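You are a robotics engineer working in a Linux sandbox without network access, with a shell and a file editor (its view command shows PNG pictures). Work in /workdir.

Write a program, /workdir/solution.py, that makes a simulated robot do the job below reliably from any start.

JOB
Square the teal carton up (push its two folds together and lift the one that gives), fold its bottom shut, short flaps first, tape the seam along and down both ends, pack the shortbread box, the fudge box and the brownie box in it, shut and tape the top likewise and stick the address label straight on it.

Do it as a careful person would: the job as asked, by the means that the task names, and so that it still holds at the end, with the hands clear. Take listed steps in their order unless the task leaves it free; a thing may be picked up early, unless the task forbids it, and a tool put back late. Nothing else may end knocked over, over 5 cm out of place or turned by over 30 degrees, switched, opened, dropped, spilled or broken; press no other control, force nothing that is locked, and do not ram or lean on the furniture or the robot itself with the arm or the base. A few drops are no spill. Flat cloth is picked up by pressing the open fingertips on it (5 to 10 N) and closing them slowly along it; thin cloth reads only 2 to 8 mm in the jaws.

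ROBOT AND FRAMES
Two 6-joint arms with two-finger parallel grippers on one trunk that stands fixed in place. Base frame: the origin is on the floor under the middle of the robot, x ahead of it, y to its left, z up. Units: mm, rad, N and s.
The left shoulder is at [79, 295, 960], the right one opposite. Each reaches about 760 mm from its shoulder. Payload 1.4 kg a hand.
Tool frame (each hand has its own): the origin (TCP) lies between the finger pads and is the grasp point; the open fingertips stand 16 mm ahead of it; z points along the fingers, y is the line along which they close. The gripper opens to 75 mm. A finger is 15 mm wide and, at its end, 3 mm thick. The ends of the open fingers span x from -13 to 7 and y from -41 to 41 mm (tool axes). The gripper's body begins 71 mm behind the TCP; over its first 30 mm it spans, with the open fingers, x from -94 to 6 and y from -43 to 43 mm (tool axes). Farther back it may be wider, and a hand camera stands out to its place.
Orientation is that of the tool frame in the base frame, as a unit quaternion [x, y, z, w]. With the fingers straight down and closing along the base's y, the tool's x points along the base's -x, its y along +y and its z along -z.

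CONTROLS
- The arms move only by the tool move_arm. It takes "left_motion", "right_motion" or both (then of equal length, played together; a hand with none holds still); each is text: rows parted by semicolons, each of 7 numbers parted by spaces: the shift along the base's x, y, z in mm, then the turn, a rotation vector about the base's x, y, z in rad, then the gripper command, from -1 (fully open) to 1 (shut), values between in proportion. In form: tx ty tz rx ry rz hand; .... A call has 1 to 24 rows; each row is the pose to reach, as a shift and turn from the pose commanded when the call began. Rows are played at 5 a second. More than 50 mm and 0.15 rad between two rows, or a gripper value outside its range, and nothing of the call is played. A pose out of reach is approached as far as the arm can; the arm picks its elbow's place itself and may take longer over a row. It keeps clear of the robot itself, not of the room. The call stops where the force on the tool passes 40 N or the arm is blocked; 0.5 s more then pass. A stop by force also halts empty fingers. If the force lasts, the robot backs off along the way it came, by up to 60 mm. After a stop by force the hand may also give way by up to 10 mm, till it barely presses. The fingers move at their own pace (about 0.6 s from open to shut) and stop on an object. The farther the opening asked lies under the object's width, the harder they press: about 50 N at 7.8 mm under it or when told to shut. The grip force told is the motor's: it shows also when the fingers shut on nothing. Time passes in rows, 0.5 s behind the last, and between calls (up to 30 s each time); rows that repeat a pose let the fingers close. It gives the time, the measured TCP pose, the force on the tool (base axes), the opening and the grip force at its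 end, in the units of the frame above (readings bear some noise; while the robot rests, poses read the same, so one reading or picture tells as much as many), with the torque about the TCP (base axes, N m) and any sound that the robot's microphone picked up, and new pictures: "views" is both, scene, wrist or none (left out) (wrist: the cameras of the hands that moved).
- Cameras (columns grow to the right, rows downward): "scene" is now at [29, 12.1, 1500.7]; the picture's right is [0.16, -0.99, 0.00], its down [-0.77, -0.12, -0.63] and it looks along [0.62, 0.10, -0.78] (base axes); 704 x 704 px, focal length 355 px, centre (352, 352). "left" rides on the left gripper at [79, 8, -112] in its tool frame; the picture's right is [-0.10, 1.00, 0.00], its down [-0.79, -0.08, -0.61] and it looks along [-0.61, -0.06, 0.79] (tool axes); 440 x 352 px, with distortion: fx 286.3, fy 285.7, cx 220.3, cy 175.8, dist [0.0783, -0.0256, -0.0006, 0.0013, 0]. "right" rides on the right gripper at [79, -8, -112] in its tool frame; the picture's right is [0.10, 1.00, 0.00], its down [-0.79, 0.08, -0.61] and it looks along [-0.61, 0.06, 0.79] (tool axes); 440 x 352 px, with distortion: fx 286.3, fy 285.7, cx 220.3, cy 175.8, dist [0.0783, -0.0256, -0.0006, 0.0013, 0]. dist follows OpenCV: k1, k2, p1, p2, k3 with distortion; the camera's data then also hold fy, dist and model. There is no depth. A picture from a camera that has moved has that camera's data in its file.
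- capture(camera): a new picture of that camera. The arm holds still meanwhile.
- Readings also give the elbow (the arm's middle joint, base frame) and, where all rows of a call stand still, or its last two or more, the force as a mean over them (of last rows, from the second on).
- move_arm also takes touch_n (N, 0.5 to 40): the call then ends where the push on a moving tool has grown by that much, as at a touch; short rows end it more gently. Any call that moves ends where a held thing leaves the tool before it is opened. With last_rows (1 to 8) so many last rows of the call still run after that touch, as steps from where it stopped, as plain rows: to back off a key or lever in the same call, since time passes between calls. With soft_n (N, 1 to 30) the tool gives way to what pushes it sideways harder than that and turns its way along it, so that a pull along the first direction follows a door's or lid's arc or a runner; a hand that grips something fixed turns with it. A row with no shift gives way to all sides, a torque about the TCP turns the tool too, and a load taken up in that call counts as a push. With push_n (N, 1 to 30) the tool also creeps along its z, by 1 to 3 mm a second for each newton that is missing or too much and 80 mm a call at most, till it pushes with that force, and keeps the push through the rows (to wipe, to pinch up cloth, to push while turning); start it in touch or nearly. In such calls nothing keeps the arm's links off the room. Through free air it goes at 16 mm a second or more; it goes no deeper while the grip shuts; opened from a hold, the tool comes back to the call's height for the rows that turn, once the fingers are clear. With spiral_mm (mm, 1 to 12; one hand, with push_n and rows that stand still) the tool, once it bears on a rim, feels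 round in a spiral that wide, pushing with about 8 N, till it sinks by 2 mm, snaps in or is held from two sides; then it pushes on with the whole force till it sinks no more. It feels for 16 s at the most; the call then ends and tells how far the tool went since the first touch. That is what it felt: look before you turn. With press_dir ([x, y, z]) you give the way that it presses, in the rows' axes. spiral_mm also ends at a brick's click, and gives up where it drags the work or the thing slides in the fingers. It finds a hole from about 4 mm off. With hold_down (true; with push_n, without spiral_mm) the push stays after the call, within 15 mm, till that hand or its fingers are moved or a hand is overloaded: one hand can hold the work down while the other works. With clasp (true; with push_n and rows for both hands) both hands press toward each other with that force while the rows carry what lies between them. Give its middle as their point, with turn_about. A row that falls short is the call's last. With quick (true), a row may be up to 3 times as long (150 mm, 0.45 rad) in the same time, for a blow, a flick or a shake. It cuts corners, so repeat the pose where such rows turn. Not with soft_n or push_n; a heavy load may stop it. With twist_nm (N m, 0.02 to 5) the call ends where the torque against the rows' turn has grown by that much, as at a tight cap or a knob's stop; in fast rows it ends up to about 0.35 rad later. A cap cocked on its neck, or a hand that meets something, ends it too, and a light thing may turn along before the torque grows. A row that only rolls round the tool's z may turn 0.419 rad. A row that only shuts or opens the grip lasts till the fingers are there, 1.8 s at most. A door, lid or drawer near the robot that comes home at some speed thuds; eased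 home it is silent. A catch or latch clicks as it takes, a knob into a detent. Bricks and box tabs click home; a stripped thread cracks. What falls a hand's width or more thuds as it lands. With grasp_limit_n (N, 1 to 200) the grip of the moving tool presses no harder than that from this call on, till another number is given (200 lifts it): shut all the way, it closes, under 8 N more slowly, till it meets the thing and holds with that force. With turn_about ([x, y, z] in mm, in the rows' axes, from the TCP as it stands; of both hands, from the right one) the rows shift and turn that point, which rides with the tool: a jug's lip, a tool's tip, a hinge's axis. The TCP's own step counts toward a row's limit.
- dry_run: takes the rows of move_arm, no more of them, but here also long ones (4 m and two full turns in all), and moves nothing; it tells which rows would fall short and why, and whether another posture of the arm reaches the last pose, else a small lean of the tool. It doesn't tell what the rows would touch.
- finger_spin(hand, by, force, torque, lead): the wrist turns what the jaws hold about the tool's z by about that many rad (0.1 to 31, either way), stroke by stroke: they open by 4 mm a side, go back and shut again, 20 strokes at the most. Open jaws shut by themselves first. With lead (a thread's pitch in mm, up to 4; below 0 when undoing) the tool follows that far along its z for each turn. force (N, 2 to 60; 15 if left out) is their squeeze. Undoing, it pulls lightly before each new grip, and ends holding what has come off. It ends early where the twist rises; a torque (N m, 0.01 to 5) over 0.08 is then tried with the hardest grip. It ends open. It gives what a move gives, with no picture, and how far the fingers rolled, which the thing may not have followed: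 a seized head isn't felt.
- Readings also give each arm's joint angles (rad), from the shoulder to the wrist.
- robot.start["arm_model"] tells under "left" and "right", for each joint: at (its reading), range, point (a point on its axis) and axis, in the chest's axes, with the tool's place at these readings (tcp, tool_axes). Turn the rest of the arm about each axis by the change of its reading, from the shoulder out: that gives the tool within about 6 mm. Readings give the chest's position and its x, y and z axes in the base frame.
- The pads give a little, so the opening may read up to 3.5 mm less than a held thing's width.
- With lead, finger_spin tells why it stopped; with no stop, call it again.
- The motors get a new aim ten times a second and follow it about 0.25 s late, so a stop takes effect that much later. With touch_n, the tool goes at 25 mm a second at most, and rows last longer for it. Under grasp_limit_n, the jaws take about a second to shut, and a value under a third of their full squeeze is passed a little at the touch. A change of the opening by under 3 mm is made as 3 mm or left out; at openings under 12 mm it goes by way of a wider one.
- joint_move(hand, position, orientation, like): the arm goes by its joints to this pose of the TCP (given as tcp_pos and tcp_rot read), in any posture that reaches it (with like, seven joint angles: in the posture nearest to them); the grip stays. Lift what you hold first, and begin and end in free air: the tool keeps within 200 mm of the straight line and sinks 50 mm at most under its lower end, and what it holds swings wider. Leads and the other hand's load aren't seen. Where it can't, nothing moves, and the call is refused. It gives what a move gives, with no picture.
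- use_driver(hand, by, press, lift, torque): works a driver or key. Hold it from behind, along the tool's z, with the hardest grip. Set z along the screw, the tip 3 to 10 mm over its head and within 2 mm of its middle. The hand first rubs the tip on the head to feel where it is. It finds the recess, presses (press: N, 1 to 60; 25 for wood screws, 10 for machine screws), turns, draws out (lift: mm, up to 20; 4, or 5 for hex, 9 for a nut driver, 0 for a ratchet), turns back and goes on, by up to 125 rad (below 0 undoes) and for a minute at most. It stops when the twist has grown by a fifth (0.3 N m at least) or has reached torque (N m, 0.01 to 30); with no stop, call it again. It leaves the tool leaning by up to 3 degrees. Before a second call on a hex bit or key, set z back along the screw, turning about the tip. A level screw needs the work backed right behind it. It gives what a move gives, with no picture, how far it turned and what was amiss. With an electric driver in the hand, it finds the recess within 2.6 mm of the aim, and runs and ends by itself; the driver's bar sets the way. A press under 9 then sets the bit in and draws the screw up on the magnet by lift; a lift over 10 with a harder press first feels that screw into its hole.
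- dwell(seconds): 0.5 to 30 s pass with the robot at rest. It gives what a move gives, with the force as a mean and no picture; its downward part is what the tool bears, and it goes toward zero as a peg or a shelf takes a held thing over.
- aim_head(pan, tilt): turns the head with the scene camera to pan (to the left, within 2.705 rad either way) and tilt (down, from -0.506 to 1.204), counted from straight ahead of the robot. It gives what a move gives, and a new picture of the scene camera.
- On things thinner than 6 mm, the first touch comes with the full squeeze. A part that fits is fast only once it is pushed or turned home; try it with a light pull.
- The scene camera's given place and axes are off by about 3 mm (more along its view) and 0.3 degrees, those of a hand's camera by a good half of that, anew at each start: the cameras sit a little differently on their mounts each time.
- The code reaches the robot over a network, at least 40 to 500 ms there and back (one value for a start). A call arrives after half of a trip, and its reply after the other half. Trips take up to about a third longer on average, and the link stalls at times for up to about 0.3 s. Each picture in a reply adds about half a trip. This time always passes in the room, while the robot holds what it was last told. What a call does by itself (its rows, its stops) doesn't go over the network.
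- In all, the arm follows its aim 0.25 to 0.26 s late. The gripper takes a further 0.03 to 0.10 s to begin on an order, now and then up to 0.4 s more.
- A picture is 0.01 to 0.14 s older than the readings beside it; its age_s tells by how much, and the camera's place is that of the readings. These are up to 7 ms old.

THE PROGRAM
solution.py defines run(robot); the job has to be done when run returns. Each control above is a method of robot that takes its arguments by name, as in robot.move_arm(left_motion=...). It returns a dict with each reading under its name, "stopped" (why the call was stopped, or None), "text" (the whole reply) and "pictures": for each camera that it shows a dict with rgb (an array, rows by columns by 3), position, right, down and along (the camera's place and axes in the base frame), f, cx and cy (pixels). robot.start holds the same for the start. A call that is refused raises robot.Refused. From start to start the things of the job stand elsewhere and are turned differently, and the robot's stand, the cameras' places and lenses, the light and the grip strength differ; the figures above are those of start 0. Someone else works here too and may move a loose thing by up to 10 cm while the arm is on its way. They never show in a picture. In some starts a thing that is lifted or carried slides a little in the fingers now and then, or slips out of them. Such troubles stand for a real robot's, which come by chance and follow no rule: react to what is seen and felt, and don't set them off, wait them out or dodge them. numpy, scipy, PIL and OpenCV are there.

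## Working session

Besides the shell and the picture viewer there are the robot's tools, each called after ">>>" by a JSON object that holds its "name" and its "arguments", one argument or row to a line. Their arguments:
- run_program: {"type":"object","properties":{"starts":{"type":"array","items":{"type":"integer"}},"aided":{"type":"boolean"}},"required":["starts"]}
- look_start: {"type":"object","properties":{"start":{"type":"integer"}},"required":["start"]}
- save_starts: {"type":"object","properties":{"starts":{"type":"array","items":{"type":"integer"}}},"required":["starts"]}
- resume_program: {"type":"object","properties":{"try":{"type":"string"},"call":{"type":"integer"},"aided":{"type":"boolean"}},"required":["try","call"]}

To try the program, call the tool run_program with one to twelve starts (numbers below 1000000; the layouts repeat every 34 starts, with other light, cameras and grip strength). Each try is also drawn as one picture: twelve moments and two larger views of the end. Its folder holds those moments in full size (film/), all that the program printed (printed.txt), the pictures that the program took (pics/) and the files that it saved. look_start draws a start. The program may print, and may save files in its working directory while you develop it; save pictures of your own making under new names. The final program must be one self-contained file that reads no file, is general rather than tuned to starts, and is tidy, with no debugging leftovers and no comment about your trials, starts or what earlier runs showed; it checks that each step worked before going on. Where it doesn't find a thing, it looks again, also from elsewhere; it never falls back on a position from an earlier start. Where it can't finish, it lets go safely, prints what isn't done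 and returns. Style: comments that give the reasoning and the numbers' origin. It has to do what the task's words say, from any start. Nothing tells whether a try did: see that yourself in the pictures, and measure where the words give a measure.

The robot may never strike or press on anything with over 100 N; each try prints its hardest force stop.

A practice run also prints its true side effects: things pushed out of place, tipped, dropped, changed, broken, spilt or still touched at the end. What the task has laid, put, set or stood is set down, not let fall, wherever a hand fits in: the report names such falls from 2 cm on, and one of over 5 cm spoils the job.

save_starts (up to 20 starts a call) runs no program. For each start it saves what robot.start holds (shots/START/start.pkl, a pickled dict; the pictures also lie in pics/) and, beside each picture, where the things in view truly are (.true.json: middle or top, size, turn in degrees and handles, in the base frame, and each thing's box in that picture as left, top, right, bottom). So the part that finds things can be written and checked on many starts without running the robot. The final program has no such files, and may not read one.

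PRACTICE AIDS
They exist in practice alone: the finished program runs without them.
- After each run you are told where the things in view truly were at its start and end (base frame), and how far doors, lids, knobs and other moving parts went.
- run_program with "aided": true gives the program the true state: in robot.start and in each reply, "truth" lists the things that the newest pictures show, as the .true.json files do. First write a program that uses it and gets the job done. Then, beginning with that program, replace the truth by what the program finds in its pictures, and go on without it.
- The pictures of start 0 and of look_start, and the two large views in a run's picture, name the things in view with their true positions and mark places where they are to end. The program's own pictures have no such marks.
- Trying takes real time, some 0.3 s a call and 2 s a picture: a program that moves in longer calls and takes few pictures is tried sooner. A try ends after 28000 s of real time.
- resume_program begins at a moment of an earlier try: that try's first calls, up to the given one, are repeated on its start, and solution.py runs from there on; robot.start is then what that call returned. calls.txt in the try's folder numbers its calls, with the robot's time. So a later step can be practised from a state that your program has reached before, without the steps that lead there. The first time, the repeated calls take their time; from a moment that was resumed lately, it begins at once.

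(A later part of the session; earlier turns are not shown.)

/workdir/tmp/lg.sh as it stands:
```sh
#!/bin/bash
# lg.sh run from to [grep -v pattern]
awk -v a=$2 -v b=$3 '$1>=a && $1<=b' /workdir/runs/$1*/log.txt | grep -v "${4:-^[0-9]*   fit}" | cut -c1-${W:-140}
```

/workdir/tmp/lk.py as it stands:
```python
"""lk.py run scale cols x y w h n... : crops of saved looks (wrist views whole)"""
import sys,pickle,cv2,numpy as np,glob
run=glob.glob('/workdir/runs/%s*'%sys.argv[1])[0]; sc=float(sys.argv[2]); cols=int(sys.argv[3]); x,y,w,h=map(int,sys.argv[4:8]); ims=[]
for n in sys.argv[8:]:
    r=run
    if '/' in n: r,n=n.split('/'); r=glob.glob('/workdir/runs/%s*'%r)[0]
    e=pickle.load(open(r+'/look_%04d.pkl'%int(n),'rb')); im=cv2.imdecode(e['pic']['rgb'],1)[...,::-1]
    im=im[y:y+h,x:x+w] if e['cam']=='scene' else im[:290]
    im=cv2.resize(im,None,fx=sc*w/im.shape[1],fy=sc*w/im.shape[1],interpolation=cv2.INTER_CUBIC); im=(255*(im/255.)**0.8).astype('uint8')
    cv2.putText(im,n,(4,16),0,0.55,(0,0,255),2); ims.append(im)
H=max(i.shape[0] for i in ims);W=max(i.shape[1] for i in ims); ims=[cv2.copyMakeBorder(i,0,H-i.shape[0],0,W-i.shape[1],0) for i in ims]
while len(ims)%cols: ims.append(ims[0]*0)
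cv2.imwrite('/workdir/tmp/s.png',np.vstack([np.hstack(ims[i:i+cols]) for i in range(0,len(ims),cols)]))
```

>>> {"name": "resume_program", "arguments": {
  "try": "086_start24",
  "call": 230,
  "aided": true
}}

```text
start 24: the program ran to its end; ended at 871 s after 103 calls; force stops 0; side effects: none; picture: runs/090_start24/film.png
truly, at the start (base frame, mm): teal carton middle [475.0, -55.0, 742.0], turned -90.0 degrees; shortbread box middle [335.0, 226.0, 759.0], turned 105.0 degrees; teal carton inside top [430.0, -55.0, 818.0], turned -90.0 degrees; fudge box middle [483.0, 241.0, 756.0], turned 157.0 degrees; brownie box middle [641.0, -105.0, 758.0], turned -86.0 degrees; address label middle [593.0, 195.0, 815.0], turned -90.0 degrees; teal carton back bottom flap middle [386.0, -205.0, 751.0], turned to 0.0 degrees (shut 90.0, open 0.0); teal carton front bottom flap middle [386.0, -55.0, 742.0], turned to 0.0 degrees (shut 90.0, open 0.0); teal carton left bottom flap middle [390.0, -25.0, 748.0], turned to 0.0 degrees (shut 90.0, open 0.0); teal carton back wall middle [475.0, -205.0, 751.0], turned to 178.0 degrees (shut 90.0, open 0.0); swirl lollipop middle [448.0, 408.0, 779.0], turned -90.0 degrees; peppermint stick middle [401.0, 408.0, 772.0], turned 0.0 degrees; teal carton left wall middle [475.0, -25.0, 748.0], turned to 2.0 degrees (shut 90.0, open 0.0); teal carton back top flap middle [564.0, -205.0, 751.0], turned to 0.0 degrees (shut 90.0, open 0.0); green-dotted tree biscuit middle [555.0, 386.0, 783.0], turned 0.0 degrees; label feeder middle [631.0, 195.0, 777.0], turned -90.0 degrees
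truly, at the end (base frame, mm): teal carton middle [418.0, -173.0, 792.0], turned 131.0 degrees; red tape gun middle [454.0, -431.0, 769.0], turned 51.0 degrees
truly, parts that move: teal carton back bottom flap turns from 90 (shut) to 0 (open) degrees: 0 at the start, 0 to 90.4 on the way, 90.2 at the end; teal carton front bottom flap turns from 90 (shut) to 0 (open) degrees: 0 at the start, 0 to 90.4 on the way, 90.2 at the end; teal carton left bottom flap turns from 90 (shut) to 0 (open) degrees: 0 at the start, 0 to 90.8 on the way, 89.9 at the end; teal carton back wall turns from 90 (shut) to 0 (open) degrees: 178 at the start, 89.6 to 178 on the way, 89.9 at the end; teal carton left wall turns from 90 (shut) to 0 (open) degrees: 2 at the start, 2 to 90.4 on the way, 90.1 at the end; teal carton back top flap turns from 90 (shut) to 0 (open) degrees: 0 at the start, -12.6 to 0.9 on the way, -1 at the end; teal carton left top flap turns from 90 (shut) to 0 (open) degrees: -0 at the start, -0 to -0 on the way, -0 at the end; teal carton front top flap turns from 90 (shut) to 0 (open) degrees: 0.9 at the start, 0.9 to 1.3 on the way, 1 at the end
trying again: the carton does not look as it should
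TROUBLE Trouble('the carton does not look as it should') [('turn_over', 2458), ('look', 2450), ('see_tumbled', 2421), ('see_carton', 1924)]
5:291
```

View /workdir/runs/090_start24/film.png

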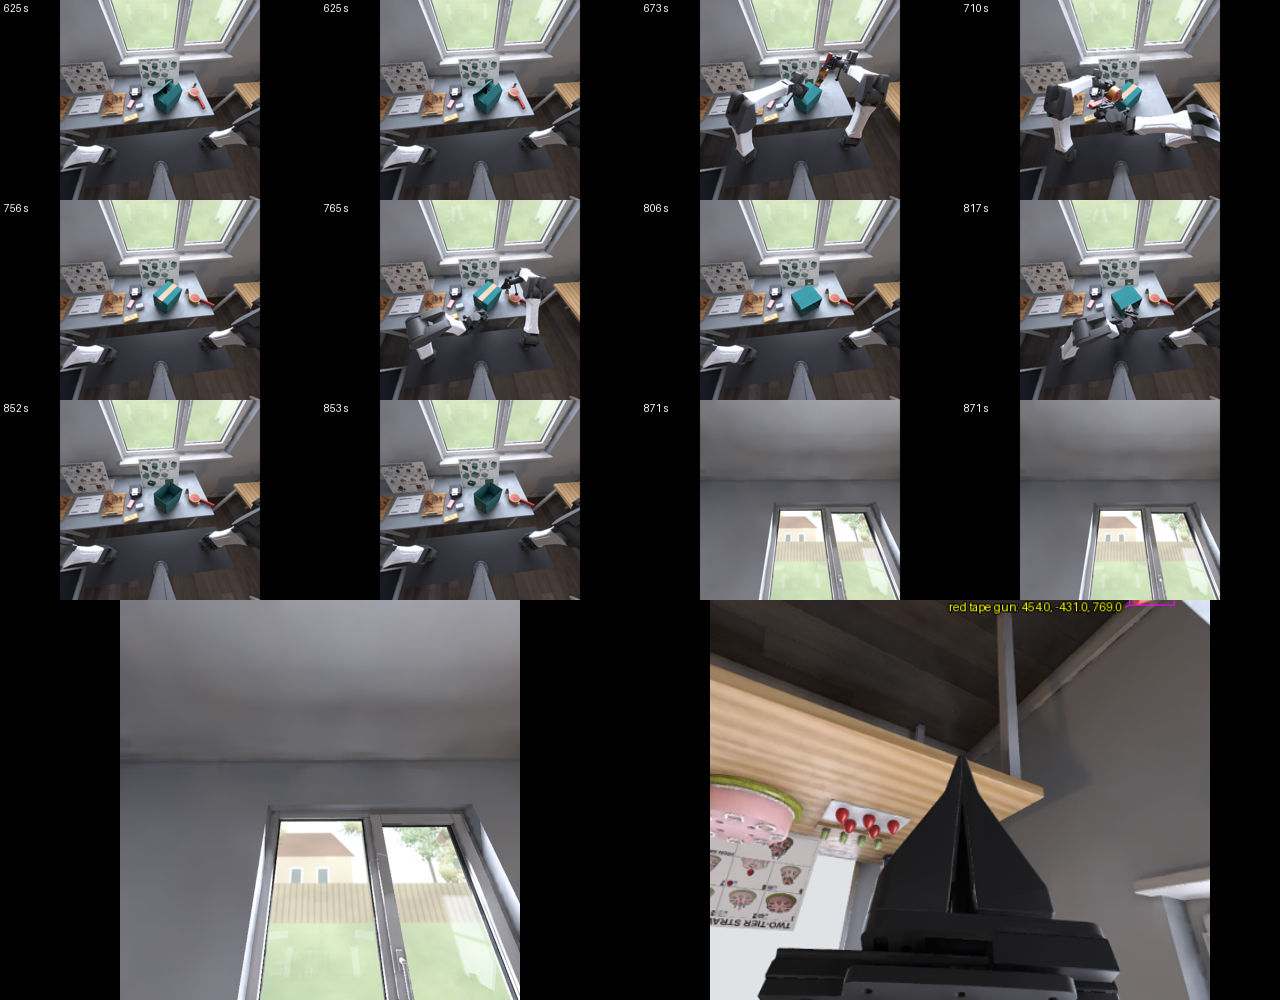

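```bash
cd /workdir; W=150 tmp/lg.sh 090_start24 0 200 XXX | tail -40; sed -n 150,175p v2/b_arms.py
```

```text
            # A row that falls short is the call's last, and stays commanded as far as it got.
            turn = to_vector(R0 @ R.T)
            back = min(1, sum((float(mm) + 300 * float(angle)) / (norm(p0 - p) + 300 * norm(turn) + 0.1) for h, _, mm, angle in short if h == hand))
            self.commanded[hand] = p + back * (p0 - p), from_vector(back * turn) @ R
            if reply['stopped']:
                self.restart(hand, self.goal[hand].width)
        if reply['stopped']:
            raise Trouble(reply['stopped'])
        if short:
            raise Short(next(line for line in reply['text'].splitlines() if 'out of reach' in line))

    def jaws(self, hand, width, **options):
        """Open or shut one hand where it is, and give the fingers time to arrive."""
        self.move(options=options, **{hand: [self.goal[hand].but(width=width)] * 3})

    def settle(self, *hands):
        """In free air, take out what the joints still miss of their goal."""
        for hand in hands:
            miss = solve(hand, [self.goal[hand]])[0][0] - self.joints(hand)
            self.bias[hand] = np.clip(self.bias[hand] + 0.7 * miss, -0.03, 0.03)


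# ---------------------------------------------------------------- planning

# The robot's column, plate and shoulders, as large as dry_run shows it to take them, less 8 mm.
BODY = [Block((0, 0, 1200), np.eye(3), (110, 110, 700)), Block((0, 0, 849), np.eye(3), (340, 960, 30))] + [
```

```bash
cd /workdir; ls runs/090_start24 | head -40; cat tmp/lg.sh; cut -c1-190 runs/090_start24/log.txt | tail -32; sed -n 1,111p v2/z_dev.py
```

```text
calls.txt
film
film.png
log.txt
look_0232.pkl
look_0240.pkl
look_0247.pkl
look_0251.pkl
look_0291.pkl
look_0294.pkl
look_0303.pkl
look_0306.pkl
look_0309.pkl
look_0312.pkl
look_0319.pkl
look_0322.pkl
look_0325.pkl
look_0326.pkl
look_0329.pkl
look_0332.pkl
mark_5.pkl
pics
printed.txt
solution.py
#!/bin/bash
# lg.sh run from to [grep -v pattern]
awk -v a=$2 -v b=$3 '$1>=a && $1<=b' /workdir/runs/$1*/log.txt | grep -v "${4:-^[0-9]*   fit}" | cut -c1-${W:-140}
281   roll 160,-50,138 160,1,-52
282   roll 160,60,110 161,-2,60
283   roll -200,70,80 -203,0,72
285 strip good True
285 PUT_BACK right
291   carton 30 0.78 472,-126 y-46 t1 s90 f90,90,90,90 true 477,-120 y-46 t1 s90 f90,90,90,90
291 taped True 0,100 0,100 0,100
291 ===== 5 turn the carton over 755.5
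291 LAY_DOWN
291    plan_lay_down 50,62,108,32,89,25,35,102,16,84,141,33
294   carton 12 0.94 474,-129 y-44 t1 s90 f90,90,90,90 true 476,-119 y-46 t1 s90 f90,90,90,91
303   carton 90 0.61 436,-114 y-65 t1 s90 f90,90,90,90 true 412,-120 y-65 t1 s90 f90,90,90,90
303   carton 90 0.76 475,-93 y-65 t2 s90 f90,90,90,90 true 481,-87 y-65 t2 s90 f90,90,90,90
309   carton 30 0.78 475,-93 y-65 t2 s90 f90,90,90,90 true 481,-87 y-65 t2 s90 f90,90,90,90
309 tumbled 475,-93 y-65 t2 s90 f90,90,90,90
309 STAND_UPRIGHT
309    plan_upright ('left', '36,23,125,27,125,54,70,139,113,24', array([ 3.69, -1.1 ,  0.21]))
312   carton 12 0.66 473,-93 y-65 t2 s90 f90,90,90,90 true 481,-87 y-65 t2 s90 f90,90,90,90
313   hold flap 2.8
315   hold flap 2.6
319   carton 90 0.38 506,-105 y-43 t2 s90 f90,90,90,90 true 418,-173 y-43 t2 s90 f90,90,90,90
319   carton 90 0.72 473,-132 y-48 t3 s90 f2,2,2,6 true 475,-122 y-48 t3 s90 f2,2,2,6
325   carton 30 0.40 507,-104 y-43 t2 s90 f90,90,90,90 true 418,-173 y-43 t2 s90 f90,90,90,90
325   carton 140 0.40 507,-104 y-43 t2 s90 f90,90,90,90 true 418,-173 y-43 t2 s90 f90,90,90,90
325 PRINT trying again: the carton does not look as it should
325 LET_GO
326   carton 90 0.38 507,-105 y-43 t2 s90 f90,90,90,90 true 418,-173 y-43 t2 s90 f90,90,90,90
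326   carton 90 0.71 472,-131 y-47 t3 s90 f2,2,1,5 true 475,-121 y-48 t3 s90 f2,2,1,5
332   carton 30 0.39 507,-105 y-43 t2 s90 f90,90,90,90 true 418,-173 y-43 t2 s90 f90,90,90,90
332   carton 140 0.39 507,-105 y-43 t2 s90 f90,90,90,90 true 418,-173 y-43 t2 s90 f90,90,90,90
332 PRINT TROUBLE Trouble('the carton does not look as it should') [('turn_over', 2458), ('look', 2450), ('see_tumbled', 2421), ('see_carton', 1924)]
332 PRINT 5:291

import pickle,traceback,builtins
np.set_printoptions(precision=2,suppress=True,linewidth=170)
I=lambda v: ','.join('%d'%round(x) for x in np.ravel(v))
MARK=None; UPTO=99
LOGF=open('log.txt','a'); JOB=[None]; LOOKED=[]; TRUTH={}
def log(*a): builtins.print('%d'%JOB[0].arms.robot.n,*a,file=LOGF,flush=True)
class Count:
    def __init__(s,r,n=0): s.r=r; s.n=n; s.start=r.start; s.Refused=r.Refused
    def __getattr__(s,k):
        def f(**kw):
            s.n+=1; r=getattr(s.r,k)(**kw); h=[l for l in r['text'].splitlines() if l.startswith('heard')]
            if h and 'rip' not in h[0] or r.get('stopped'): log('   !',r.get('stopped'),*h)
            if r.get('truth') is not None and k=='capture': TRUTH.clear(); TRUTH.update({t['name']:t for t in r['truth']})
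            return r
        return f
CLS={'Key':Key,'Block':Block,'Carton':Carton}
def pack(o):
    if isinstance(o,dict): return {k:pack(v) for k,v in o.items()}
    if isinstance(o,list): return [pack(v) for v in o]
    if type(o).__name__ in CLS: return ('@',type(o).__name__,vars(o))
    return o
def unpack(o):
    if isinstance(o,dict): return {k:unpack(v) for k,v in o.items()}
    if isinstance(o,list): return [unpack(v) for v in o]
    if isinstance(o,tuple) and len(o)==3 and isinstance(o[0],str) and o[0]=='@': x=object.__new__(CLS[o[1]]); x.__dict__.update(o[2]); return x
    return o
def state(job):
    return pack({'arms':{k:v for k,v in vars(job.arms).items() if k not in('robot','reading')},'job':{k:v for k,v in vars(job).items() if k not in('arms','eyes')},'error':job.eyes.error,'reading':{k:v for k,v in job.arms.reading.items() if k.startswith(('left_','right_'))}})
OPP={'front':'back','back':'front','left':'right','right':'left'}
def true_carton(T,c0):
    out=[]
    for swap in (0,1):
        c=c0.but(); P={}; name=lambda w: OPP[w] if swap else w
        for n,t in T.items():
            w=n.split()
            if not n.startswith('teal carton') or 'centre' not in t: continue
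            if n.endswith('flap'): k=(TOP if w[3]=='top' else BOTTOM),name(w[2]); c.flaps[k]=rad(t['now']); P[k]=t['centre']
            elif n.endswith('wall'): c.shear=rad(180-t['now'] if w[2]=='back' else t['now']); P[name(w[2])]=t['centre']
            elif n=='teal carton': P[name('front')]=t['centre']
        def res(v):
            B=c.but(x=v[0],y=v[1],yaw=v[2]).panels()
            return np.r_[np.ravel([B[k].middle[:2]-p[:2] for k,p in P.items()]),0.01*(v[0]-c0.x),0.01*(v[1]-c0.y),3*(v[2]-c0.yaw)]
        r=least_squares(res,[c.x,c.y,c.yaw]); out.append((r.cost+50*abs(r.x[2]-c0.yaw),c.but(x=r.x[0],y=r.x[1],yaw=r.x[2])))
    return min(out,key=lambda o:o[0])[1]
def tell(c):
    e=upper_end(c); return '%s y%.0f t%d s%.0f f%s'%(I(c.middle[:2]),np.degrees(c.yaw),c.turns,np.degrees(c.shear),I(np.degrees([c.flaps[e if c.turns%2 else BOTTOM,w] for w in WALLS])))
def true_place(name):
    T=TRUTH
    if name in BOXES and name in T: return I([*T[name]['centre'],T[name]['yaw'],T[name].get('tilt',0)])
    if name=='label' and 'address label' in T: t=T['address label']; return I([*t['centre'],t['yaw']+90])
    if name=='tape gun' and 'red tape gun' in T: t=T['red tape gun']; return I([*(vec(t['centre'])+spin(2,rad(t['yaw']))@(GUN_CENTRE-vec(-141,46,0))),t['yaw']])
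def wrapf(owner,name,after=None,before=None):
    f=getattr(owner,name) if owner else globals()[name]
    def g(*a,**k):
        if before: before(*a,**k)
        r=f(*a,**k)
        if after: after(r,*a,**k)
        return r
    setattr(owner,name,g) if owner else globals().__setitem__(name,g)
def looked(v,eyes,cam='scene'):
    LOOKED.append(dict(n=eyes.arms.robot.n,cam=cam,truth=dict(TRUTH),state=pickle.dumps(state(JOB[0])),pic={k:(cv2.imencode('.png',np.asarray(x))[1] if k=='rgb' else x) for k,x in eyes.arms.reading['pictures'][cam].items()}))
    pickle.dump(LOOKED[-1],open('look_%04d.pkl'%LOOKED[-1]['n'],'wb')); LOOKED.clear()
wrapf(Eyes,'look',looked)
wrapf(Eyes,'calibrate',lambda r,e,*a: log('calib',tell(r[0]),'true',tell(true_carton(TRUTH,r[0])),I(100*r[1]),e.error['scene'][:3].round(1),*[np.degrees(e.arms.zero[h]).round(1) for h in HANDS]))
wrapf(None,'fit_carton',lambda r,v,c,span,turn: log('  carton',span,'%.2f'%r[1],tell(r[0]),'true',tell(true_carton(TRUTH,r[0]))))
wrapf(None,'fit',lambda r,v,m,around,span,turn: span in(20,30,40) and log('  fit',v.camera,span,I([*r[0][:2],np.degrees(r[0][2])]),'%.2f %.2f'%(r[1],v.coverage(m(*r[0])))))
placed=lambda name: name in JOB[0].places and I([*JOB[0].places[name][:2],np.degrees(JOB[0].places[name][2])])
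wrapf(Job,'locate',lambda r,j,name: log('locate',name,placed(name),'true',true_place(name)))
wrapf(Job,'look_again',lambda r,j,h,name,*a: log('again',h,name,placed(name),'true',true_place(name)))
wrapf(Job,'hold',before=lambda j,h,w,what: log('  hold',what,j.arms.opening(h)))
wrapf(Job,'see_label',lambda r,j: log('label',I([*r.middle[:2],np.degrees(azimuth(r.R[:,0]))]),'carton',tell(j.c),'true',true_place('label')))
wrapf(None,'taped',lambda r,v,c: log('taped',r,*[I([100*v.amount('teal',[lid(c)+tape_axes(c)@vec(x+dx,y,0) for dx in (-15,0,15) for y in ys]) for ys in ((-8,0,8),(-52,-44,44,52))]) for x in (-80,0,80)]))
wrapf(Job,'run_tape',lambda r,j: log('strip good',r))
wrapf(Roller,'go',lambda r,s,x,z,p,*a,**k: log('  roll %d,%d,%d'%(x,z,np.degrees(p)),I(s.place()),*[l[6:] for l in s.arms.reading['text'].splitlines() if l.startswith('heard')]))
for nm in 'slide_flat draw_nearer relay pry_flap swing lay_down stand_upright stand centre bend fold_short pivot_gun take_gun put_back shut_long run_tape pack_box take_label let_go'.split():
    if hasattr(Job,nm): wrapf(Job,nm,before=lambda j,*a,nm=nm: log(nm.upper(),*[x for x in a if isinstance(x,str)]))
for nm,pick in dict(plan_pry=lambda r:I(r[2]),plan_swing=lambda r:(I(np.degrees(r[0][:5])),I(r[2])),plan_pivot=lambda r:I(r[1]),plan_bend=lambda r:(r[0],I(r[2])),plan_short=lambda r:I(r[1]),plan_lay_down=lambda r:I(r[1]),plan_upright=lambda r:(r[0],I(r[2]),r[3]),plan_steady=lambda r:I(r[1]),plan_rake=lambda r:(r[0],r[1],I(r[2])),plan_pack=lambda r:(r[0],I(r[2])),plan_label=lambda r:(r[0],I(r[2])),plan_relay=lambda r:r and (int(r[0]),r[1],r[2],r[3].round(2).tolist(),I(r[4].middle))).items():
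    wrapf(None,nm,lambda r,*a,nm=nm,pick=pick,**k: log('  ',nm,pick(r)))
VERB=[0]
wrapf(Job,'run_tape',before=lambda j: log('  seam tip',I(j.arms.pose('left')[0]-j.arms.goal['left'].p),j.arms.opening('left'),j.arms.goal['left'].width))
def moved(r,arms,*a,**k):
    if VERB[0]:
        for h in HANDS:
            if h in k: g=arms.goal[h]; p,R=arms.pose(h); log('     ',h,'goal',I(g.p),'miss',I(p-g.p),I(np.degrees(to_vector(R@g.R.T))),'F',I(g.force),'w',arms.opening(h))
        if VERB[0]>1:
            arms.robot.capture(camera='scene'); log('        true',*['%s:%s/%d'%(n[12:16]+n.split()[-2][:1],I(t['centre']),t.get('now',t.get('yaw'))) for n,t in sorted(TRUTH.items()) if n in ('teal carton','teal carton back bottom flap','teal carton front bottom flap','teal carton front top flap','teal carton back top flap','carton leaflet')])
wrapf(Arms,'move',moved)
wrapf(Job,'see_tumbled',lambda r,j,*a: log('tumbled',tell(j.c)))
wrapf(Job,'draw_nearer',lambda *a:VERB.__setitem__(0,0),lambda *a:VERB.__setitem__(0,1))
wrapf(None,'short_state',lambda r,c,h,tip: log('     ',h[0],I([np.degrees(r[0]),r[1]]),I(JOB[0].arms.goal[h].force)))
def print(*a,**k):
    builtins.print(*a,**k)
    if JOB[0]: log('PRINT',*a)
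def run(robot):
    first=0
    if MARK is None: job=Job(Count(robot))
    else:
        n,first,st=pickle.loads(MARK); st=unpack(st); r=Count(robot,n); r.start={**st['reading'],**robot.start}
        job=Job(r); job.arms.__dict__.update(st['arms']); job.__dict__.update(st['job']); job.eyes.error=st['error']
    JOB[0]=job; done=[]
    try:
        if 'prelude' in globals(): prelude(job)
        for i,(name,step) in enumerate(job.steps()):
            if first<=i<UPTO:
                log('=====',i,name,job.arms.reading.get('clock')); step(); done.append('%d:%d'%(i+1,job.arms.robot.n))
                pickle.dump((job.arms.robot.n,i+1,state(job)),open('mark_%d.pkl'%(i+1),'wb'))
    except Exception as e:
        print('TROUBLE',repr(e),[(f.name,f.lineno) for f in traceback.extract_tb(e.__traceback__) if f.name not in('g','<lambda>','run','attempt')])
    print(*done)
    job.arms.robot.aim_head(pan=0,tilt=-0.5)
```

```bash
cd /workdir; python3 tmp/lk.py 090_start24 1 2 0 0 440 352 322 306; sed -n 1,260p v2/d_eyes.py
```

```text
# ------------------------------------------------------------------ vision
# A thing is a list of parts: (block, colour of its two z faces, colour of its other faces).
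# It is found by laying that model over the picture and drawing its outline onto the colour edges.

# Hue and its spread (degrees) and the saturation that counts in full, measured after white balance.
COLOURS = {'teal': (180, 28, 0.3), 'yellow': (47, 18, 0.3), 'pink': (335, 30, 0.14), 'blue': (211, 28, 0.2),
           'red': (2, 20, 0.3), 'tan': (29, 20, 0.25)}


def project(lens, eye, R, points):
    fx, fy, cx, cy, (k1, k2, p1, p2, k3) = lens
    local = (points - eye) @ R
    u, v = np.moveaxis(local[..., :2] / np.maximum(local[..., 2:], 1), -1, 0)
    r2 = np.minimum(u * u + v * v, 1.5)
    gain = 1 + r2 * (k1 + r2 * (k2 + r2 * k3))
    return np.stack([fx * (u * gain + 2 * p1 * u * v + p2 * (r2 + 2 * u * u)) + cx,
                     fy * (v * gain + 2 * p2 * u * v + p1 * (r2 + 2 * v * v)) + cy], -1)


def first_hit(eye, rays, parts):
    """The colour that each ray meets first ('' for none), how many ray lengths away, and on which part."""
    R = vec([b.R for b, *_ in parts])
    start = vec([(eye - b.middle) @ b.R for b, *_ in parts])[:, None]
    half = vec([b.size / 2 for b, *_ in parts])[:, None]
    along = rays @ R + 1e-12
    enter, leave = (-np.sign(along) * half - start) / along, (np.sign(along) * half - start) / along
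    depth = np.where((enter.max(2) < leave.min(2)) & (enter.max(2) > 0), enter.max(2), np.inf)
    nearest, each = depth.argmin(0), np.arange(len(rays))
    colours = np.array([part[1:] for part in parts], 'U8')[nearest, 1 * (enter[nearest, each].argmax(1) != 2)]
    return np.where(np.isfinite(depth.min(0)), colours, ''), depth.min(0), nearest


class View:
    """A picture with its camera's corrected place; hidden marks the pixels that the arms cover."""

    def __init__(self, picture, eye, R):
        self.eye, self.R = eye, R
        # The given centre counts from the picture's corner, the array from its first pixel's middle.
        self.lens = (picture['f'], picture.get('fy', picture['f']), picture['cx'] - 0.5, picture['cy'] - 0.5, picture.get('dist', [0] * 5))
        rgb = cv2.GaussianBlur(np.float32(picture['rgb']), (0, 0), 0.6)
        # The table, the fingers and the walls are grey: they give the white balance.
        sample = rgb[::4, ::4].reshape(-1, 3)
        grey = sample[(np.ptp(sample, axis=1) < 0.25 * sample.max(1)) & (sample.min(1) > 60) & (sample.max(1) < 245)]
        cast = np.median(grey / grey.mean(1, keepdims=True), 0) if len(grey) > 100 else np.ones(3)
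        # Highlights are squeezed toward pure white whatever the cast, so they are spread out again first.
        self.rgb = np.float32(np.stack([np.interp(rgb[..., i], (0, 190, 235, 255), (0, 190 / k, 245 / k ** 0.6, 300)) for i, k in enumerate(cast)], -1))
        self.hidden = np.zeros(rgb.shape[:2], np.uint8)
        self.maps = {}

    def pixels(self, points):
        return project(self.lens, self.eye, self.R, points)

    def hide_balls(self, centres, radii):
        depth = (centres - self.eye) @ self.R[:, 2]
        for centre, radius, d in zip(centres, radii, depth):
            if d > radius + 20:
                size = self.lens[0] * (radius + 8) * norm(centre - self.eye) / d ** 2
                cv2.circle(self.hidden, tuple(np.int32(self.pixels(centre)).tolist()), int(size), 1, -1)

    def hide_hull(self, points):
        hull = cv2.convexHull(np.int32(self.pixels(points)))
        cv2.fillConvexPoly(self.hidden, hull, 1)
        cv2.polylines(self.hidden, [hull], True, 1, 9)

    def map(self, colour):
        """For each pixel, how much it looks like the colour (0 to 1) and how much light of that colour it has."""
        if colour not in self.maps:
            r, g, b = cv2.split(self.rgb)
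            across, up, bright = r - (g + b) / 2, 0.866 * (g - b), (r + g + b) / 3
            strength = np.hypot(across, up) / (bright + 15)
            if colour == 'white':
                like = np.clip(1.5 - strength / 0.16, 0, 1) * np.clip(bright / 255, 0, 1) ** 2
                light = np.minimum(np.minimum(r, g), b) ** 3 / 255 ** 2  # the feeder under the label is nearly as bright
            else:
                hue, spread, full = COLOURS[colour]
                off = wrap(np.degrees(np.arctan2(up, across)) - hue, 360) / spread
                like = np.clip(1.5 - 1.5 * off ** 2, 0, 1) * np.clip(1.4 * strength / full - 0.4, 0, 1)
                light = across * np.cos(rad(hue)) + up * np.sin(rad(hue))
            self.maps[colour] = np.float32(like), np.float32(np.maximum(light, 0))
        return self.maps[colour]

    @staticmethod
    def read(image, pixels, outside=0):
        """Values at a table of pixels."""
        return cv2.remap(image, np.float32(pixels), None, cv2.INTER_LINEAR, borderValue=outside)

    def seen(self, pixels):
        return self.read(self.hidden, pixels, 1) == 0

    def outline(self, parts, spacing):
        """Points on the parts' edges, about so many pixels apart, that border on one of the colours.

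        Gives for each its part, its place in that part, the way out of the colour (3D, one pixel long) and the colour.
        """
        owner, local, along = [], [], []
        for i, (block, *_) in enumerate(parts):
            scale = self.lens[0] / norm(block.middle - self.eye)
            for k in range(3):
                count = int(round(block.size[k] * scale / spacing))
                shares = (np.arange(count) + 0.5) / max(count, 1) - 0.5
                points = [np.roll([s, a, b], k) for s in shares for a in (-0.5, 0.5) for b in (-0.5, 0.5)]
                owner, local, along = owner + [i] * len(points), local + points, along + [block.R[:, k]] * len(points)
        owner, local = np.array(owner, int), vec(local).reshape(-1, 3)
        rays = places(parts, owner, local) - self.eye
        out = unit(np.cross(vec(along).reshape(-1, 3), rays)) * norm(rays)[:, None] / self.lens[0]
        (plus, d1, _), (minus, d2, _) = [first_hit(self.eye, rays + s * 0.05 * out, parts) for s in (1, -1)]
        on_top = abs(np.minimum(d1, d2) - 1) < 0.002
        found = []
        for sign, inner, outer in ((1, minus, plus), (-1, plus, minus)):
            # Narrow gaps don't show, and narrow strips of a part mostly lie in the shade.
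            within, _, part = first_hit(self.eye, rays - sign * 5 * unit(out), parts)
            beyond = first_hit(self.eye, rays + sign * 2.5 * out, parts)[0]
            keep = on_top & (inner != '') & (inner != outer) & (within == inner) & (part == owner) & (beyond != inner)
            found.append((owner[keep], local[keep], sign * out[keep], inner[keep]))
        return [np.concatenate(column) for column in zip(*found)]

    def edges(self, parts, reach, spacing=6):
        """Where the outline's points are in the picture, looking so many pixels to both sides.

        Gives part, place, normal, the pixel found, and whether one was.
        """
        owner, local, out, colour = self.outline(parts, spacing)
        points = places(parts, owner, local)
        here = self.pixels(points)
        normal = unit(self.pixels(points + out) - here)
        steps = np.arange(-reach - 3, reach + 3.1, 0.5)
        lines = here[:, None] + steps[:, None] * normal[:, None]
        keep = self.seen(lines)[:, len(steps) // 2 - 6:len(steps) // 2 + 7].all(1) if len(lines) else np.zeros(0, bool)
        owner, local, normal, here, lines, colour = [v[keep] for v in (owner, local, normal, here, lines, colour)]
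        if not len(lines):
            return owner, local, normal, here, np.zeros(0, bool)
        like, light = np.zeros((2,) + lines.shape[:2])
        for name in set(colour):
            like[colour == name], light[colour == name] = [self.read(m, lines[colour == name]) for m in self.map(name)]

        def mean(values, side):
            return sum(values[:, 6 + side * k:len(steps) - 6 + side * k] for k in (1, 2, 3, 4)) / 4
        drop = mean(like, -1) * (mean(light, -1) - mean(light, 1)) / (mean(light, -1) + 15)
        drop = drop * self.seen(lines + 3 * normal[:, None])[:, 6:-6]
        best = np.argmax(drop * (1 - 0.3 * abs(steps[6:-6]) / reach), 1)
        # To a fraction of a pixel, the edge is the centre of the light's fall nearby.
        around = best[:, None] + np.arange(1, 11)
        fall = np.minimum(np.diff(np.take_along_axis(light, around, 1), axis=1), 0) ** 2 + 1e-6
        shift = (fall * (steps[around[:, 1:]] - 0.25)).sum(1) / fall.sum(1)
        return owner, local, normal, here + shift[:, None] * normal, drop[np.arange(len(best)), best] > 0.15

    def likeness(self, parts, moves, grain=1.0):
        """How well the picture shows the parts' outline, for each of the moves (functions of points)."""
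        owner, local, out, colour = self.outline(parts, 8 * grain)
        points, total, count = places(parts, owner, local), 0, 0
        for name in set(colour):
            like = cv2.GaussianBlur(self.map(name)[0], (0, 0), 1.2 * grain)
            inner, outer = [self.pixels(moves((points + s * grain * out)[colour == name])) for s in (-1.5, 3.5)]
            seen = self.seen(inner) & self.seen(outer)
            total = total + (seen * (self.read(like, inner) - self.read(like, outer))).sum(1)
            count = count + seen.sum(1)
        return total / np.maximum(count, 0.6 * len(points) + 1)

    def coverage(self, parts):
        """The share of the parts' outline that is in the picture and not behind an arm."""
        owner, local, *_ = self.outline(parts, 6)
        return self.seen(self.pixels(places(parts, owner, local))[None]).mean() if len(owner) else 0.0

    def amount(self, colour, points):
        """How much the visible ones of these points look like the colour."""
        pixels = self.pixels(vec(points).reshape(1, -1, 3))
        seen = self.seen(pixels)
        return (self.read(self.map(colour)[0], pixels) * seen).sum() / max(seen.sum(), 1)


def places(parts, owner, local):
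    middle, R, size = [vec([getattr(b, key) for b, *_ in parts])[owner] for key in ('middle', 'R', 'size')]
    return middle + (R @ (local * size)[..., None])[..., 0]


def refine(views, stage, first, doubt, reaches, grain=0.5, start=None):
    """The numbers that lay the model best over the pictures, and for each the share of its outline that is there.

    stage(x) gives the parts, and may place the views' cameras; doubt tells how well the first guess is known.
    """
    first, doubt = vec(first), vec(doubt)
    x = vec(first if start is None else start)
    for reach in reaches:
        parts = stage(x)
        edges = [view.edges(parts, reach) for view in views]

        def misses(x):
            parts = stage(x)
            return np.concatenate([((view.pixels(places(parts, owner, local)) - pixel) * normal).sum(1)
                                   for view, (owner, local, normal, pixel, _) in zip(views, edges)])
        miss, found = misses(x), np.concatenate([e[4] for e in edges])
        slope = np.column_stack([(misses(x + 0.001 * d) - miss) * 1000 for d in np.diag(doubt)])
        step = np.zeros(len(x))
        for scale in np.geomspace(reach, max(grain, reach / 4), 6):
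            weight = found / (1 + ((miss + slope @ step) / scale) ** 2) / (3 * grain) ** 2  # neighbours err alike
            step = -np.linalg.solve(slope.T * weight @ slope + np.eye(len(x)), slope.T * weight @ miss + (x - first) / doubt)
        x = x + step * doubt
    good = np.split(found & (abs(misses(x)) < 2.4 * grain), np.cumsum([len(e[4]) for e in edges])[:-1])
    return x, vec([g.sum() / max(len(g), 12) for g in good])


def search(view, model, around, span, turn, grain):
    """The likeliest x, y and yaw for model(x, y, yaw), within span (mm) and turn (rad) of a guess: one for each range of yaws."""
    middle = vec(*around[:2], TABLE)
    pace = 2.5 * grain * norm(middle - view.eye) / view.lens[0]
    size = max(norm(b.corners()[:, :2] - around[:2]).max() for b, *_ in model(*around))
    line = np.linspace(-span, span, 2 * int(span / pace) + 1)
    shifts = vec([[x, y, 0] for x in line for y in line])
    yaws = around[2] + np.linspace(-turn, turn, 2 * int(turn * size / pace) + 1)
    found = []
    for group in np.array_split(yaws, min(len(yaws), 1 + int(6 * turn))):  # the outline hardly changes within a third of a radian
        parts = model(*around[:2], group.mean())
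        for yaws in np.array_split(group, 1 + len(group) * len(shifts) // 20000):
            turns = spin(2, group.mean() - yaws)
            like = view.likeness(parts, lambda p: (((p - middle) @ turns)[:, None] + middle + shifts[:, None]).reshape(-1, *p.shape), grain)
            like = like - np.tile(0.02 * (norm(shifts) / span) ** 2, len(yaws))  # where the picture leaves it open, the guess holds
            i, j = divmod(np.argmax(like), len(shifts))
            found.append((np.max(like), *(around[:2] + shifts[j, :2]), yaws[i]))
    return vec(sorted(found, reverse=True))[:, 1:]


def spots(view, colour, height, size, edge):
    """Where on the table, at that height, a colour stands out most within a square of the size."""
    x, y = np.meshgrid(np.arange(edge - 20, edge + DEPTH + 20, 4.0), np.arange(-720, 560, 4.0), indexing='ij')
    pixels = view.pixels(np.stack([x, y, np.full_like(x, TABLE + height)], -1))
    like = view.read(view.map(colour)[0], pixels) * view.seen(pixels)
    amount = cv2.blur(like, (size // 4,) * 2, borderType=cv2.BORDER_CONSTANT)
    amount = cv2.GaussianBlur(amount - cv2.blur(like, (size // 2,) * 2, borderType=cv2.BORDER_REPLICATE), (0, 0), size / 24)
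    found = []
    while len(found) < 4 and amount.max() > 0.015:
        i = np.unravel_index(amount.argmax(), x.shape)
        found.append((x[i], y[i]))
        amount[np.hypot(x - x[i], y - y[i]) < 0.8 * size] = 0
    return found


def fit(view, model, around, span, turn):
    """x, y and yaw of a thing that lies near a guess, and the share of its visible outline that fits the picture."""
    grain = max(1, 1.5 * view.lens[0] / norm(vec(*around[:2], TABLE) - view.eye))  # no finer than 1.5 mm

    def stage(v):  # a flat view also shows by how much its camera's height is off
        return [(block.placed(v[3] * Z, np.eye(3)), *colours) for block, *colours in model(*v[:3])]
    found = [refine([view], stage, np.r_[first, 0], (10, 10, 0.2, 1.5), np.int32(grain * vec(5, 3, 2.4)), 0.6 * grain)
             for first in search(view, model, vec(around), span, turn, grain)[:4]]
    x, shares = max(found, key=lambda fitted: fitted[1][0])
    return x[:3], shares[0]


def table_edge(view):
    """The x of the table's front edge, where the dark floor gives way to the light top."""
    x, y = np.meshgrid(np.arange(170, 480, 2.0), np.arange(-450, 450, 6.0), indexing='ij')
    light = view.read(view.rgb.max(2), view.pixels(np.stack([x, y, np.full_like(x, TABLE)], -1)))
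    profile = np.median(light, 1)
    return x[3 + np.argmax(profile[6:] / (profile[:-6] + 30)), 0]


def mount(hand):
    """A hand camera's place and axes in the tool's axes, from the fingertips, as the robot's data give them."""
```

View /workdir/tmp/s.png

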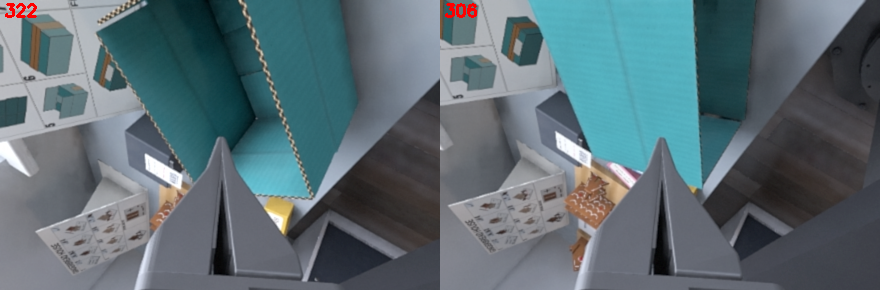

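```bash
cd /workdir; grep -l tumbled runs/*/log.txt; grep -B3 -h "tumbled" runs/08[0-9]*/log.txt | cut -c1-130 | head -70; cat tmp/look.py; sed -n 330,417p v2/d_eyes.py
```

```text
runs/081_start11/log.txt
runs/081_start24/log.txt
runs/084_start11/log.txt
runs/084_start13/log.txt
runs/084_start24/log.txt
runs/084_start8/log.txt
runs/086_start1/log.txt
runs/086_start13/log.txt
runs/086_start5/log.txt
runs/089_start1/log.txt
runs/090_start24/log.txt
273   carton 90 0.85 469,-70 y-61 t1 s90 f90,90,90,90 true 448,-87 y-61 t1 s90 f90,90,90,90
273   carton 90 0.95 508,-49 y-61 t2 s90 f90,90,90,90 true 515,-50 y-61 t2 s90 f90,90,90,90
279   carton 30 0.94 508,-49 y-62 t2 s90 f90,90,90,90 true 515,-50 y-62 t2 s90 f90,90,90,90
279 tumbled 508,-49 y-62 t2 s90 f90,90,90,90
--
289   carton 90 0.47 486,-58 y-43 t2 s90 f90,90,90,90 true 401,-134 y-43 t2 s90 f90,90,90,90
289   carton 90 0.82 454,-83 y-48 t3 s90 f3,1,2,5 true 458,-83 y-48 t3 s90 f3,1,2,5
295   carton 30 0.87 454,-83 y-48 t3 s90 f3,1,4,6 true 458,-83 y-48 t3 s90 f3,1,4,6
295 tumbled 454,-83 y-48 t3 s90 f3,1,4,6
--
265   carton 90 0.47 462,-138 y-44 t1 s90 f90,90,90,90 true 442,-158 y-44 t1 s90 f90,90,90,90
265   carton 90 0.71 487,-108 y-44 t2 s90 f90,90,90,90 true 495,-103 y-44 t2 s90 f90,90,90,90
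271   carton 30 0.68 486,-108 y-44 t2 s90 f90,90,90,90 true 495,-103 y-44 t2 s90 f90,90,90,90
271 tumbled 486,-108 y-44 t2 s90 f90,90,90,90
--
279   carton 90 0.78 518,-120 y-34 t2 s90 f90,90,90,90 true 518,-120 y-34 t2 s90 f90,90,90,90
279   carton 90 0.68 497,-151 y-35 t3 s90 f-3,0,0,14 true 497,-151 y-35 t3 s90 f-3,0,0,14
285   carton 30 0.76 518,-120 y-34 t2 s90 f90,90,90,90 true 524,-112 y-34 t2 s90 f90,90,90,90
285 tumbled 518,-120 y-34 t2 s90 f90,90,90,90
--
293   carton 90 0.88 537,-124 y-28 t2 s90 f90,90,90,90 true 543,-117 y-28 t2 s90 f90,90,90,90
293   carton 90 0.60 513,-168 y-29 t3 s90 f-14,0,0,13 true 506,-184 y-29 t3 s90 f-14,0,0,13
299   carton 30 0.82 536,-124 y-28 t2 s90 f90,90,90,90 true 543,-117 y-28 t2 s90 f90,90,90,90
299 tumbled 536,-124 y-28 t2 s90 f90,90,90,90
--
307   carton 90 0.91 564,-115 y-25 t2 s90 f90,90,90,90 true 571,-108 y-25 t2 s90 f90,90,90,90
307   carton 90 0.65 543,-160 y-26 t3 s90 f-14,0,0,15 true 538,-177 y-26 t3 s90 f-14,0,0,15
313   carton 30 0.87 565,-115 y-25 t2 s90 f90,90,90,90 true 565,-115 y-25 t2 s90 f90,90,90,90
313 tumbled 565,-115 y-25 t2 s90 f90,90,90,90
--
293   carton 90 0.62 446,-112 y-61 t1 s85 f90,90,90,90 true 421,-124 y-61 t1 s85 f90,90,90,90
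293   carton 90 0.69 487,-94 y-63 t2 s85 f90,90,90,90 true 494,-98 y-63 t2 s85 f90,90,90,90
299   carton 30 0.68 487,-94 y-63 t2 s85 f90,90,90,90 true 494,-98 y-63 t2 s85 f90,90,90,90
299 tumbled 487,-94 y-63 t2 s85 f90,90,90,90
--
310   carton 90 0.56 463,-120 y-51 t3 s85 f3,4,2,5 true 463,-116 y-51 t3 s85 f3,4,2,5
316   carton 30 0.59 464,-121 y-50 t3 s85 f3,5,4,7 true 463,-116 y-51 t3 s85 f3,5,4,7
316   carton 140 0.59 464,-121 y-50 t3 s85 f3,5,4,7 true 463,-116 y-51 t3 s85 f3,5,4,7
316 tumbled 464,-121 y-50 t3 s85 f3,5,4,7
--
364   carton 90 0.42 421,-131 y-66 t1 s83 f90,90,90,90 true 394,-141 y-66 t1 s83 f90,90,90,90
364   carton 90 0.66 467,-124 y-64 t2 s83 f90,90,90,90 true 471,-127 y-64 t2 s83 f90,90,90,90
370   carton 30 0.66 467,-124 y-64 t2 s83 f90,90,90,90 true 471,-127 y-64 t2 s83 f90,90,90,90
370 tumbled 467,-124 y-64 t2 s83 f90,90,90,90
--
381   carton 90 0.31 401,-43 y-73 t3 s83 f-2,1,0,-1 true 357,-53 y-73 t3 s83 f-2,1,0,-1
387   carton 30 0.33 400,-44 y-73 t3 s83 f-3,1,0,-1 true 357,-54 y-73 t3 s83 f-3,1,0,-1
387   carton 140 0.45 552,-3 y-78 t3 s83 f-13,1,0,-7 true 500,0 y-79 t3 s83 f-13,1,0,-7
387 tumbled 552,-3 y-78 t3 s83 f-13,1,0,-7
--
343   carton 90 0.55 431,-116 y-61 t1 s83 f90,90,90,90 true 405,-120 y-60 t1 s83 f90,90,90,90
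343   carton 90 0.65 474,-103 y-61 t2 s83 f90,90,90,90 true 480,-98 y-61 t2 s83 f90,90,90,90
349   carton 30 0.65 473,-103 y-61 t2 s83 f90,90,90,90 true 480,-98 y-61 t2 s83 f90,90,90,90
349 tumbled 473,-103 y-61 t2 s83 f90,90,90,90
--
360   carton 90 0.48 466,-127 y-49 t3 s83 f1,1,0,8 true 358,-221 y-49 t3 s83 f1,1,0,8
366   carton 30 0.59 470,-130 y-49 t3 s83 f1,1,1,12 true 358,-221 y-49 t3 s83 f1,1,1,12
366   carton 140 0.58 470,-130 y-48 t3 s83 f1,1,0,12 true 359,-222 y-48 t3 s83 f1,1,0,12
366 tumbled 470,-130 y-48 t3 s83 f1,1,0,12
--
348   carton 90 0.59 463,-112 y-62 t1 s85 f90,90,90,90 true 435,-119 y-62 t1 s85 f90,90,90,90
348   carton 90 0.72 506,-97 y-61 t2 s85 f90,90,90,90 true 508,-93 y-61 t2 s85 f90,90,90,90
354   carton 30 0.72 506,-97 y-61 t2 s85 f90,90,90,90 true 508,-93 y-61 t2 s85 f90,90,90,90
354 tumbled 506,-97 y-61 t2 s85 f90,90,90,90
--
365   carton 90 0.48 521,-108 y-42 t2 s85 f90,90,90,90 true 432,-180 y-42 t2 s85 f90,90,90,90
365   carton 90 0.64 486,-134 y-48 t3 s85 f1,1,1,7 true 482,-122 y-49 t3 s85 f1,1,1,7
371   carton 30 0.68 487,-135 y-49 t3 s85 f2,1,4,9 true 483,-122 y-50 t3 s85 f2,1,4,9
371 tumbled 487,-135 y-49 t3 s85 f2,1,4,9
--
exec(open('/workdir/tmp/vlib.py').read())
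import glob
def getlook(run,n):
    e=pickle.load(open('/workdir/runs/%s/look_%04d.pkl'%(run,n),'rb')); e['pic']['rgb']=cv2.imdecode(e['pic']['rgb'],1)
    st=pickle.loads(e['state']); a=Arms.__new__(Arms); a.__dict__.update(unpack(st['arms'])); a.reading=dict(st['reading'])
    class R:
        def capture(s,camera): return {'pictures':{camera:e['pic']}}
    a.robot=R(); ey=Eyes(a); ey.error=st['error']; j=Job.__new__(Job); j.arms,j.eyes=a,ey; j.__dict__.update(unpack(st['job']))
    return ey.look(e['cam']),j,e['truth']
CLS={'Key':Key,'Block':Block,'Carton':Carton}
def unpack(o):
    if isinstance(o,dict): return {k:unpack(v) for k,v in o.items()}
    if isinstance(o,list): return [unpack(v) for v in o]
    if isinstance(o,tuple) and len(o)==3 and isinstance(o[0],str) and o[0]=='@': x=object.__new__(CLS[o[1]]); x.__dict__.update(o[2]); return x
    return o
def looks(run): return [int(f[-8:-4]) for f in sorted(glob.glob('/workdir/runs/%s/look_*.pkl'%run))]
def plan_look(at, distance, blocks, screens, avoid):
    """The hand and key for a steep view of a point, past the screens, and from elsewhere than the places to avoid."""
    def margins(hand, v):
        key = look_key(hand, at, *v)
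        eye = key.p + key.R @ mount(hand)[0]
        free = min([b.distance(np.linspace(at, eye, 8)[1:]).min() for b in screens], default=99)
        anew = min([norm(unit(eye - at) - unit(other - at)) for other in avoid], default=1)
        return np.r_[rate({hand: [key]}, blocks, spare=0) - 10, 35 * v[1], 35 + (distance - v[2]) / 4, free - 25, 10 + 40 * anew]
    firsts = [(0, 0.8), (0, 1.2)] + [(-0.8, 0.9), (0.8, 0.9)] * bool(avoid)
    choices = [(hand, [*first, distance, 0], [-1.2, 0.6, distance - 20, -1.5], [1.2, 1.5, distance + 80, 1.5]) for hand in HANDS for first in firsts]
    hand, v, _ = best_of(margins, choices, 50, 2)
    return hand, look_key(hand, at, *v)


def calibration_keys(hand, flat, blocks, near):
    """Views of the flat carton, whole or of its corners, from postures that differ as much as may be."""
    rng = np.random.default_rng(0)
    points = [flat.middle + near * flat.R @ vec(*rng.choice((-1, 1), 2) * (150, 95), 0) for _ in range(300)]
    ways = rng.uniform([-1.2, 0.65, 200 if near else 300, -1.9], [1.2, 1.45, 240 if near else 380, 1.9], (300, 4))
    keys = [look_key(hand, at, *way, 75) for at, way in zip(points, ways)]
    q, _, room = solve(hand, keys)
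    good = [i for i in np.flatnonzero(room > 0.2) if rate({hand: [keys[i]]}, blocks, spare=0).min() > 20]
    chosen = [good[np.argmin(norm(q[good] - q[good].mean(0)))]]
    while len(chosen) < 4:
        chosen.append(good[np.argmax(cdist(q[good], q[chosen]).min(1))])
    return [keys[i] for i in chosen]


def carton_parts(c):
    return [(block, 'teal', '') for block in c.blocks()]


def disc(middle, radius, height):
    """A wheel about z, as six spokes."""
    return [Block(middle, spin(2, a), (1.97 * radius, 0.53 * radius, height)) for a in np.arange(6) * np.pi / 6]


GUN_PARTS = ([(HANDLE, 'red', 'red')] + [(b, 'red', 'red') for b in disc((-113, 58, 2), 36, 50)]
             + [(b, 'tan', '') for b in disc((-113, 58, 0), 55, 48)])


def gun_parts(roller, G):
    return [(block.placed(roller, G), *colours) for block, *colours in GUN_PARTS]


# What is looked for on the table: its model, its colour with the height and width at which that lies, and how it may be turned.
LOOKS = {'carton': (lambda *v: carton_parts(flat_at(*v)), 'teal', 8, 260, -np.pi / 2, rad(50)),
         'tape gun': (lambda *v: gun_parts(*gun_at(*v)), 'red', 50, 120, 0.5, np.pi / 2),
         'label': (lambda *v: [(label_at(*v), 'white', '')], 'white', 75, 64, 0, rad(45)),
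         'tray': (lambda *v: [(tray_at(*v), 'tan', 'tan')], 'tan', 16, 200, 0, rad(10))}
for box, paint in zip(BOXES, ('yellow', 'pink', 'blue')):
    LOOKS[box] = (lambda *v, box=box, paint=paint: [(box_at(box, *v), paint, paint)], paint, 25, 80, 0, np.pi / 2)


def handle_parts(*place):
    """From close by only the gun's handle is to be trusted: the roll's face may mirror the light."""
    return gun_parts(*gun_at(*place))[:1]


def find(view, name, edge):
    """Places on the table where a thing may lie, the likeliest first, each with the share of its whole outline that fits."""
    model, colour, height, size, yaw, turn = LOOKS[name]
    found = [fit(view, model, (*spot, yaw), 0.2 * size + 15, turn) for spot in spots(view, colour, height, size, edge)]
    found = [(place, share * view.coverage(model(*place))) for place, share in found]
    return sorted([f for f in found if f[1] > 0.2], key=lambda f: -f[1])


def fit_carton(view, c, span, turn):
    """The carton near where it is thought to be, with the angles of the flaps that stand up.

    Until its short flaps are folded, it may spring back out of square.
    """
    flaps = [name for name, angle in c.flaps.items() if c.turns % 2 and name[0] == upper_end(c) and angle < rad(65)]
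    flaps += [(BOTTOM, 'back')] * bool(c.turns == 0 and c.flaps[BOTTOM, 'back'])
    loose = (BOTTOM, 'left') in flaps or (c.turns == 0 and c.shear > rad(15))

    def state(x, y, yaw, shear=c.shear, *angles):
        return c.but(yaw=yaw, shear=shear, flaps={**c.flaps, **dict(zip(flaps, angles))}).moved_to(vec(x, y))
    place = search(view, lambda *v: carton_parts(state(*v)), vec(*c.middle[:2], c.yaw), span, turn, 1.5)[0]
    x, shares = refine([view], lambda v: carton_parts(state(*v)), np.r_[place, c.shear, [c.flaps[name] for name in flaps]],
                       np.r_[10, 10, 0.1, 0.1 if loose else 1e-4, [0.12] * len(flaps)], (7, 5, 3, 2), 0.6)
    return state(*x), shares[0]


def likeliest(view, states, span, turn):
    """Of several states of the carton, the one that fits best; in a near tie, the first."""
    fits = [fit_carton(view, c, span, turn) for c in states]
    return max(fits, key=lambda fitted: fitted[1] + 0.03 * (fitted is fits[0]))
```

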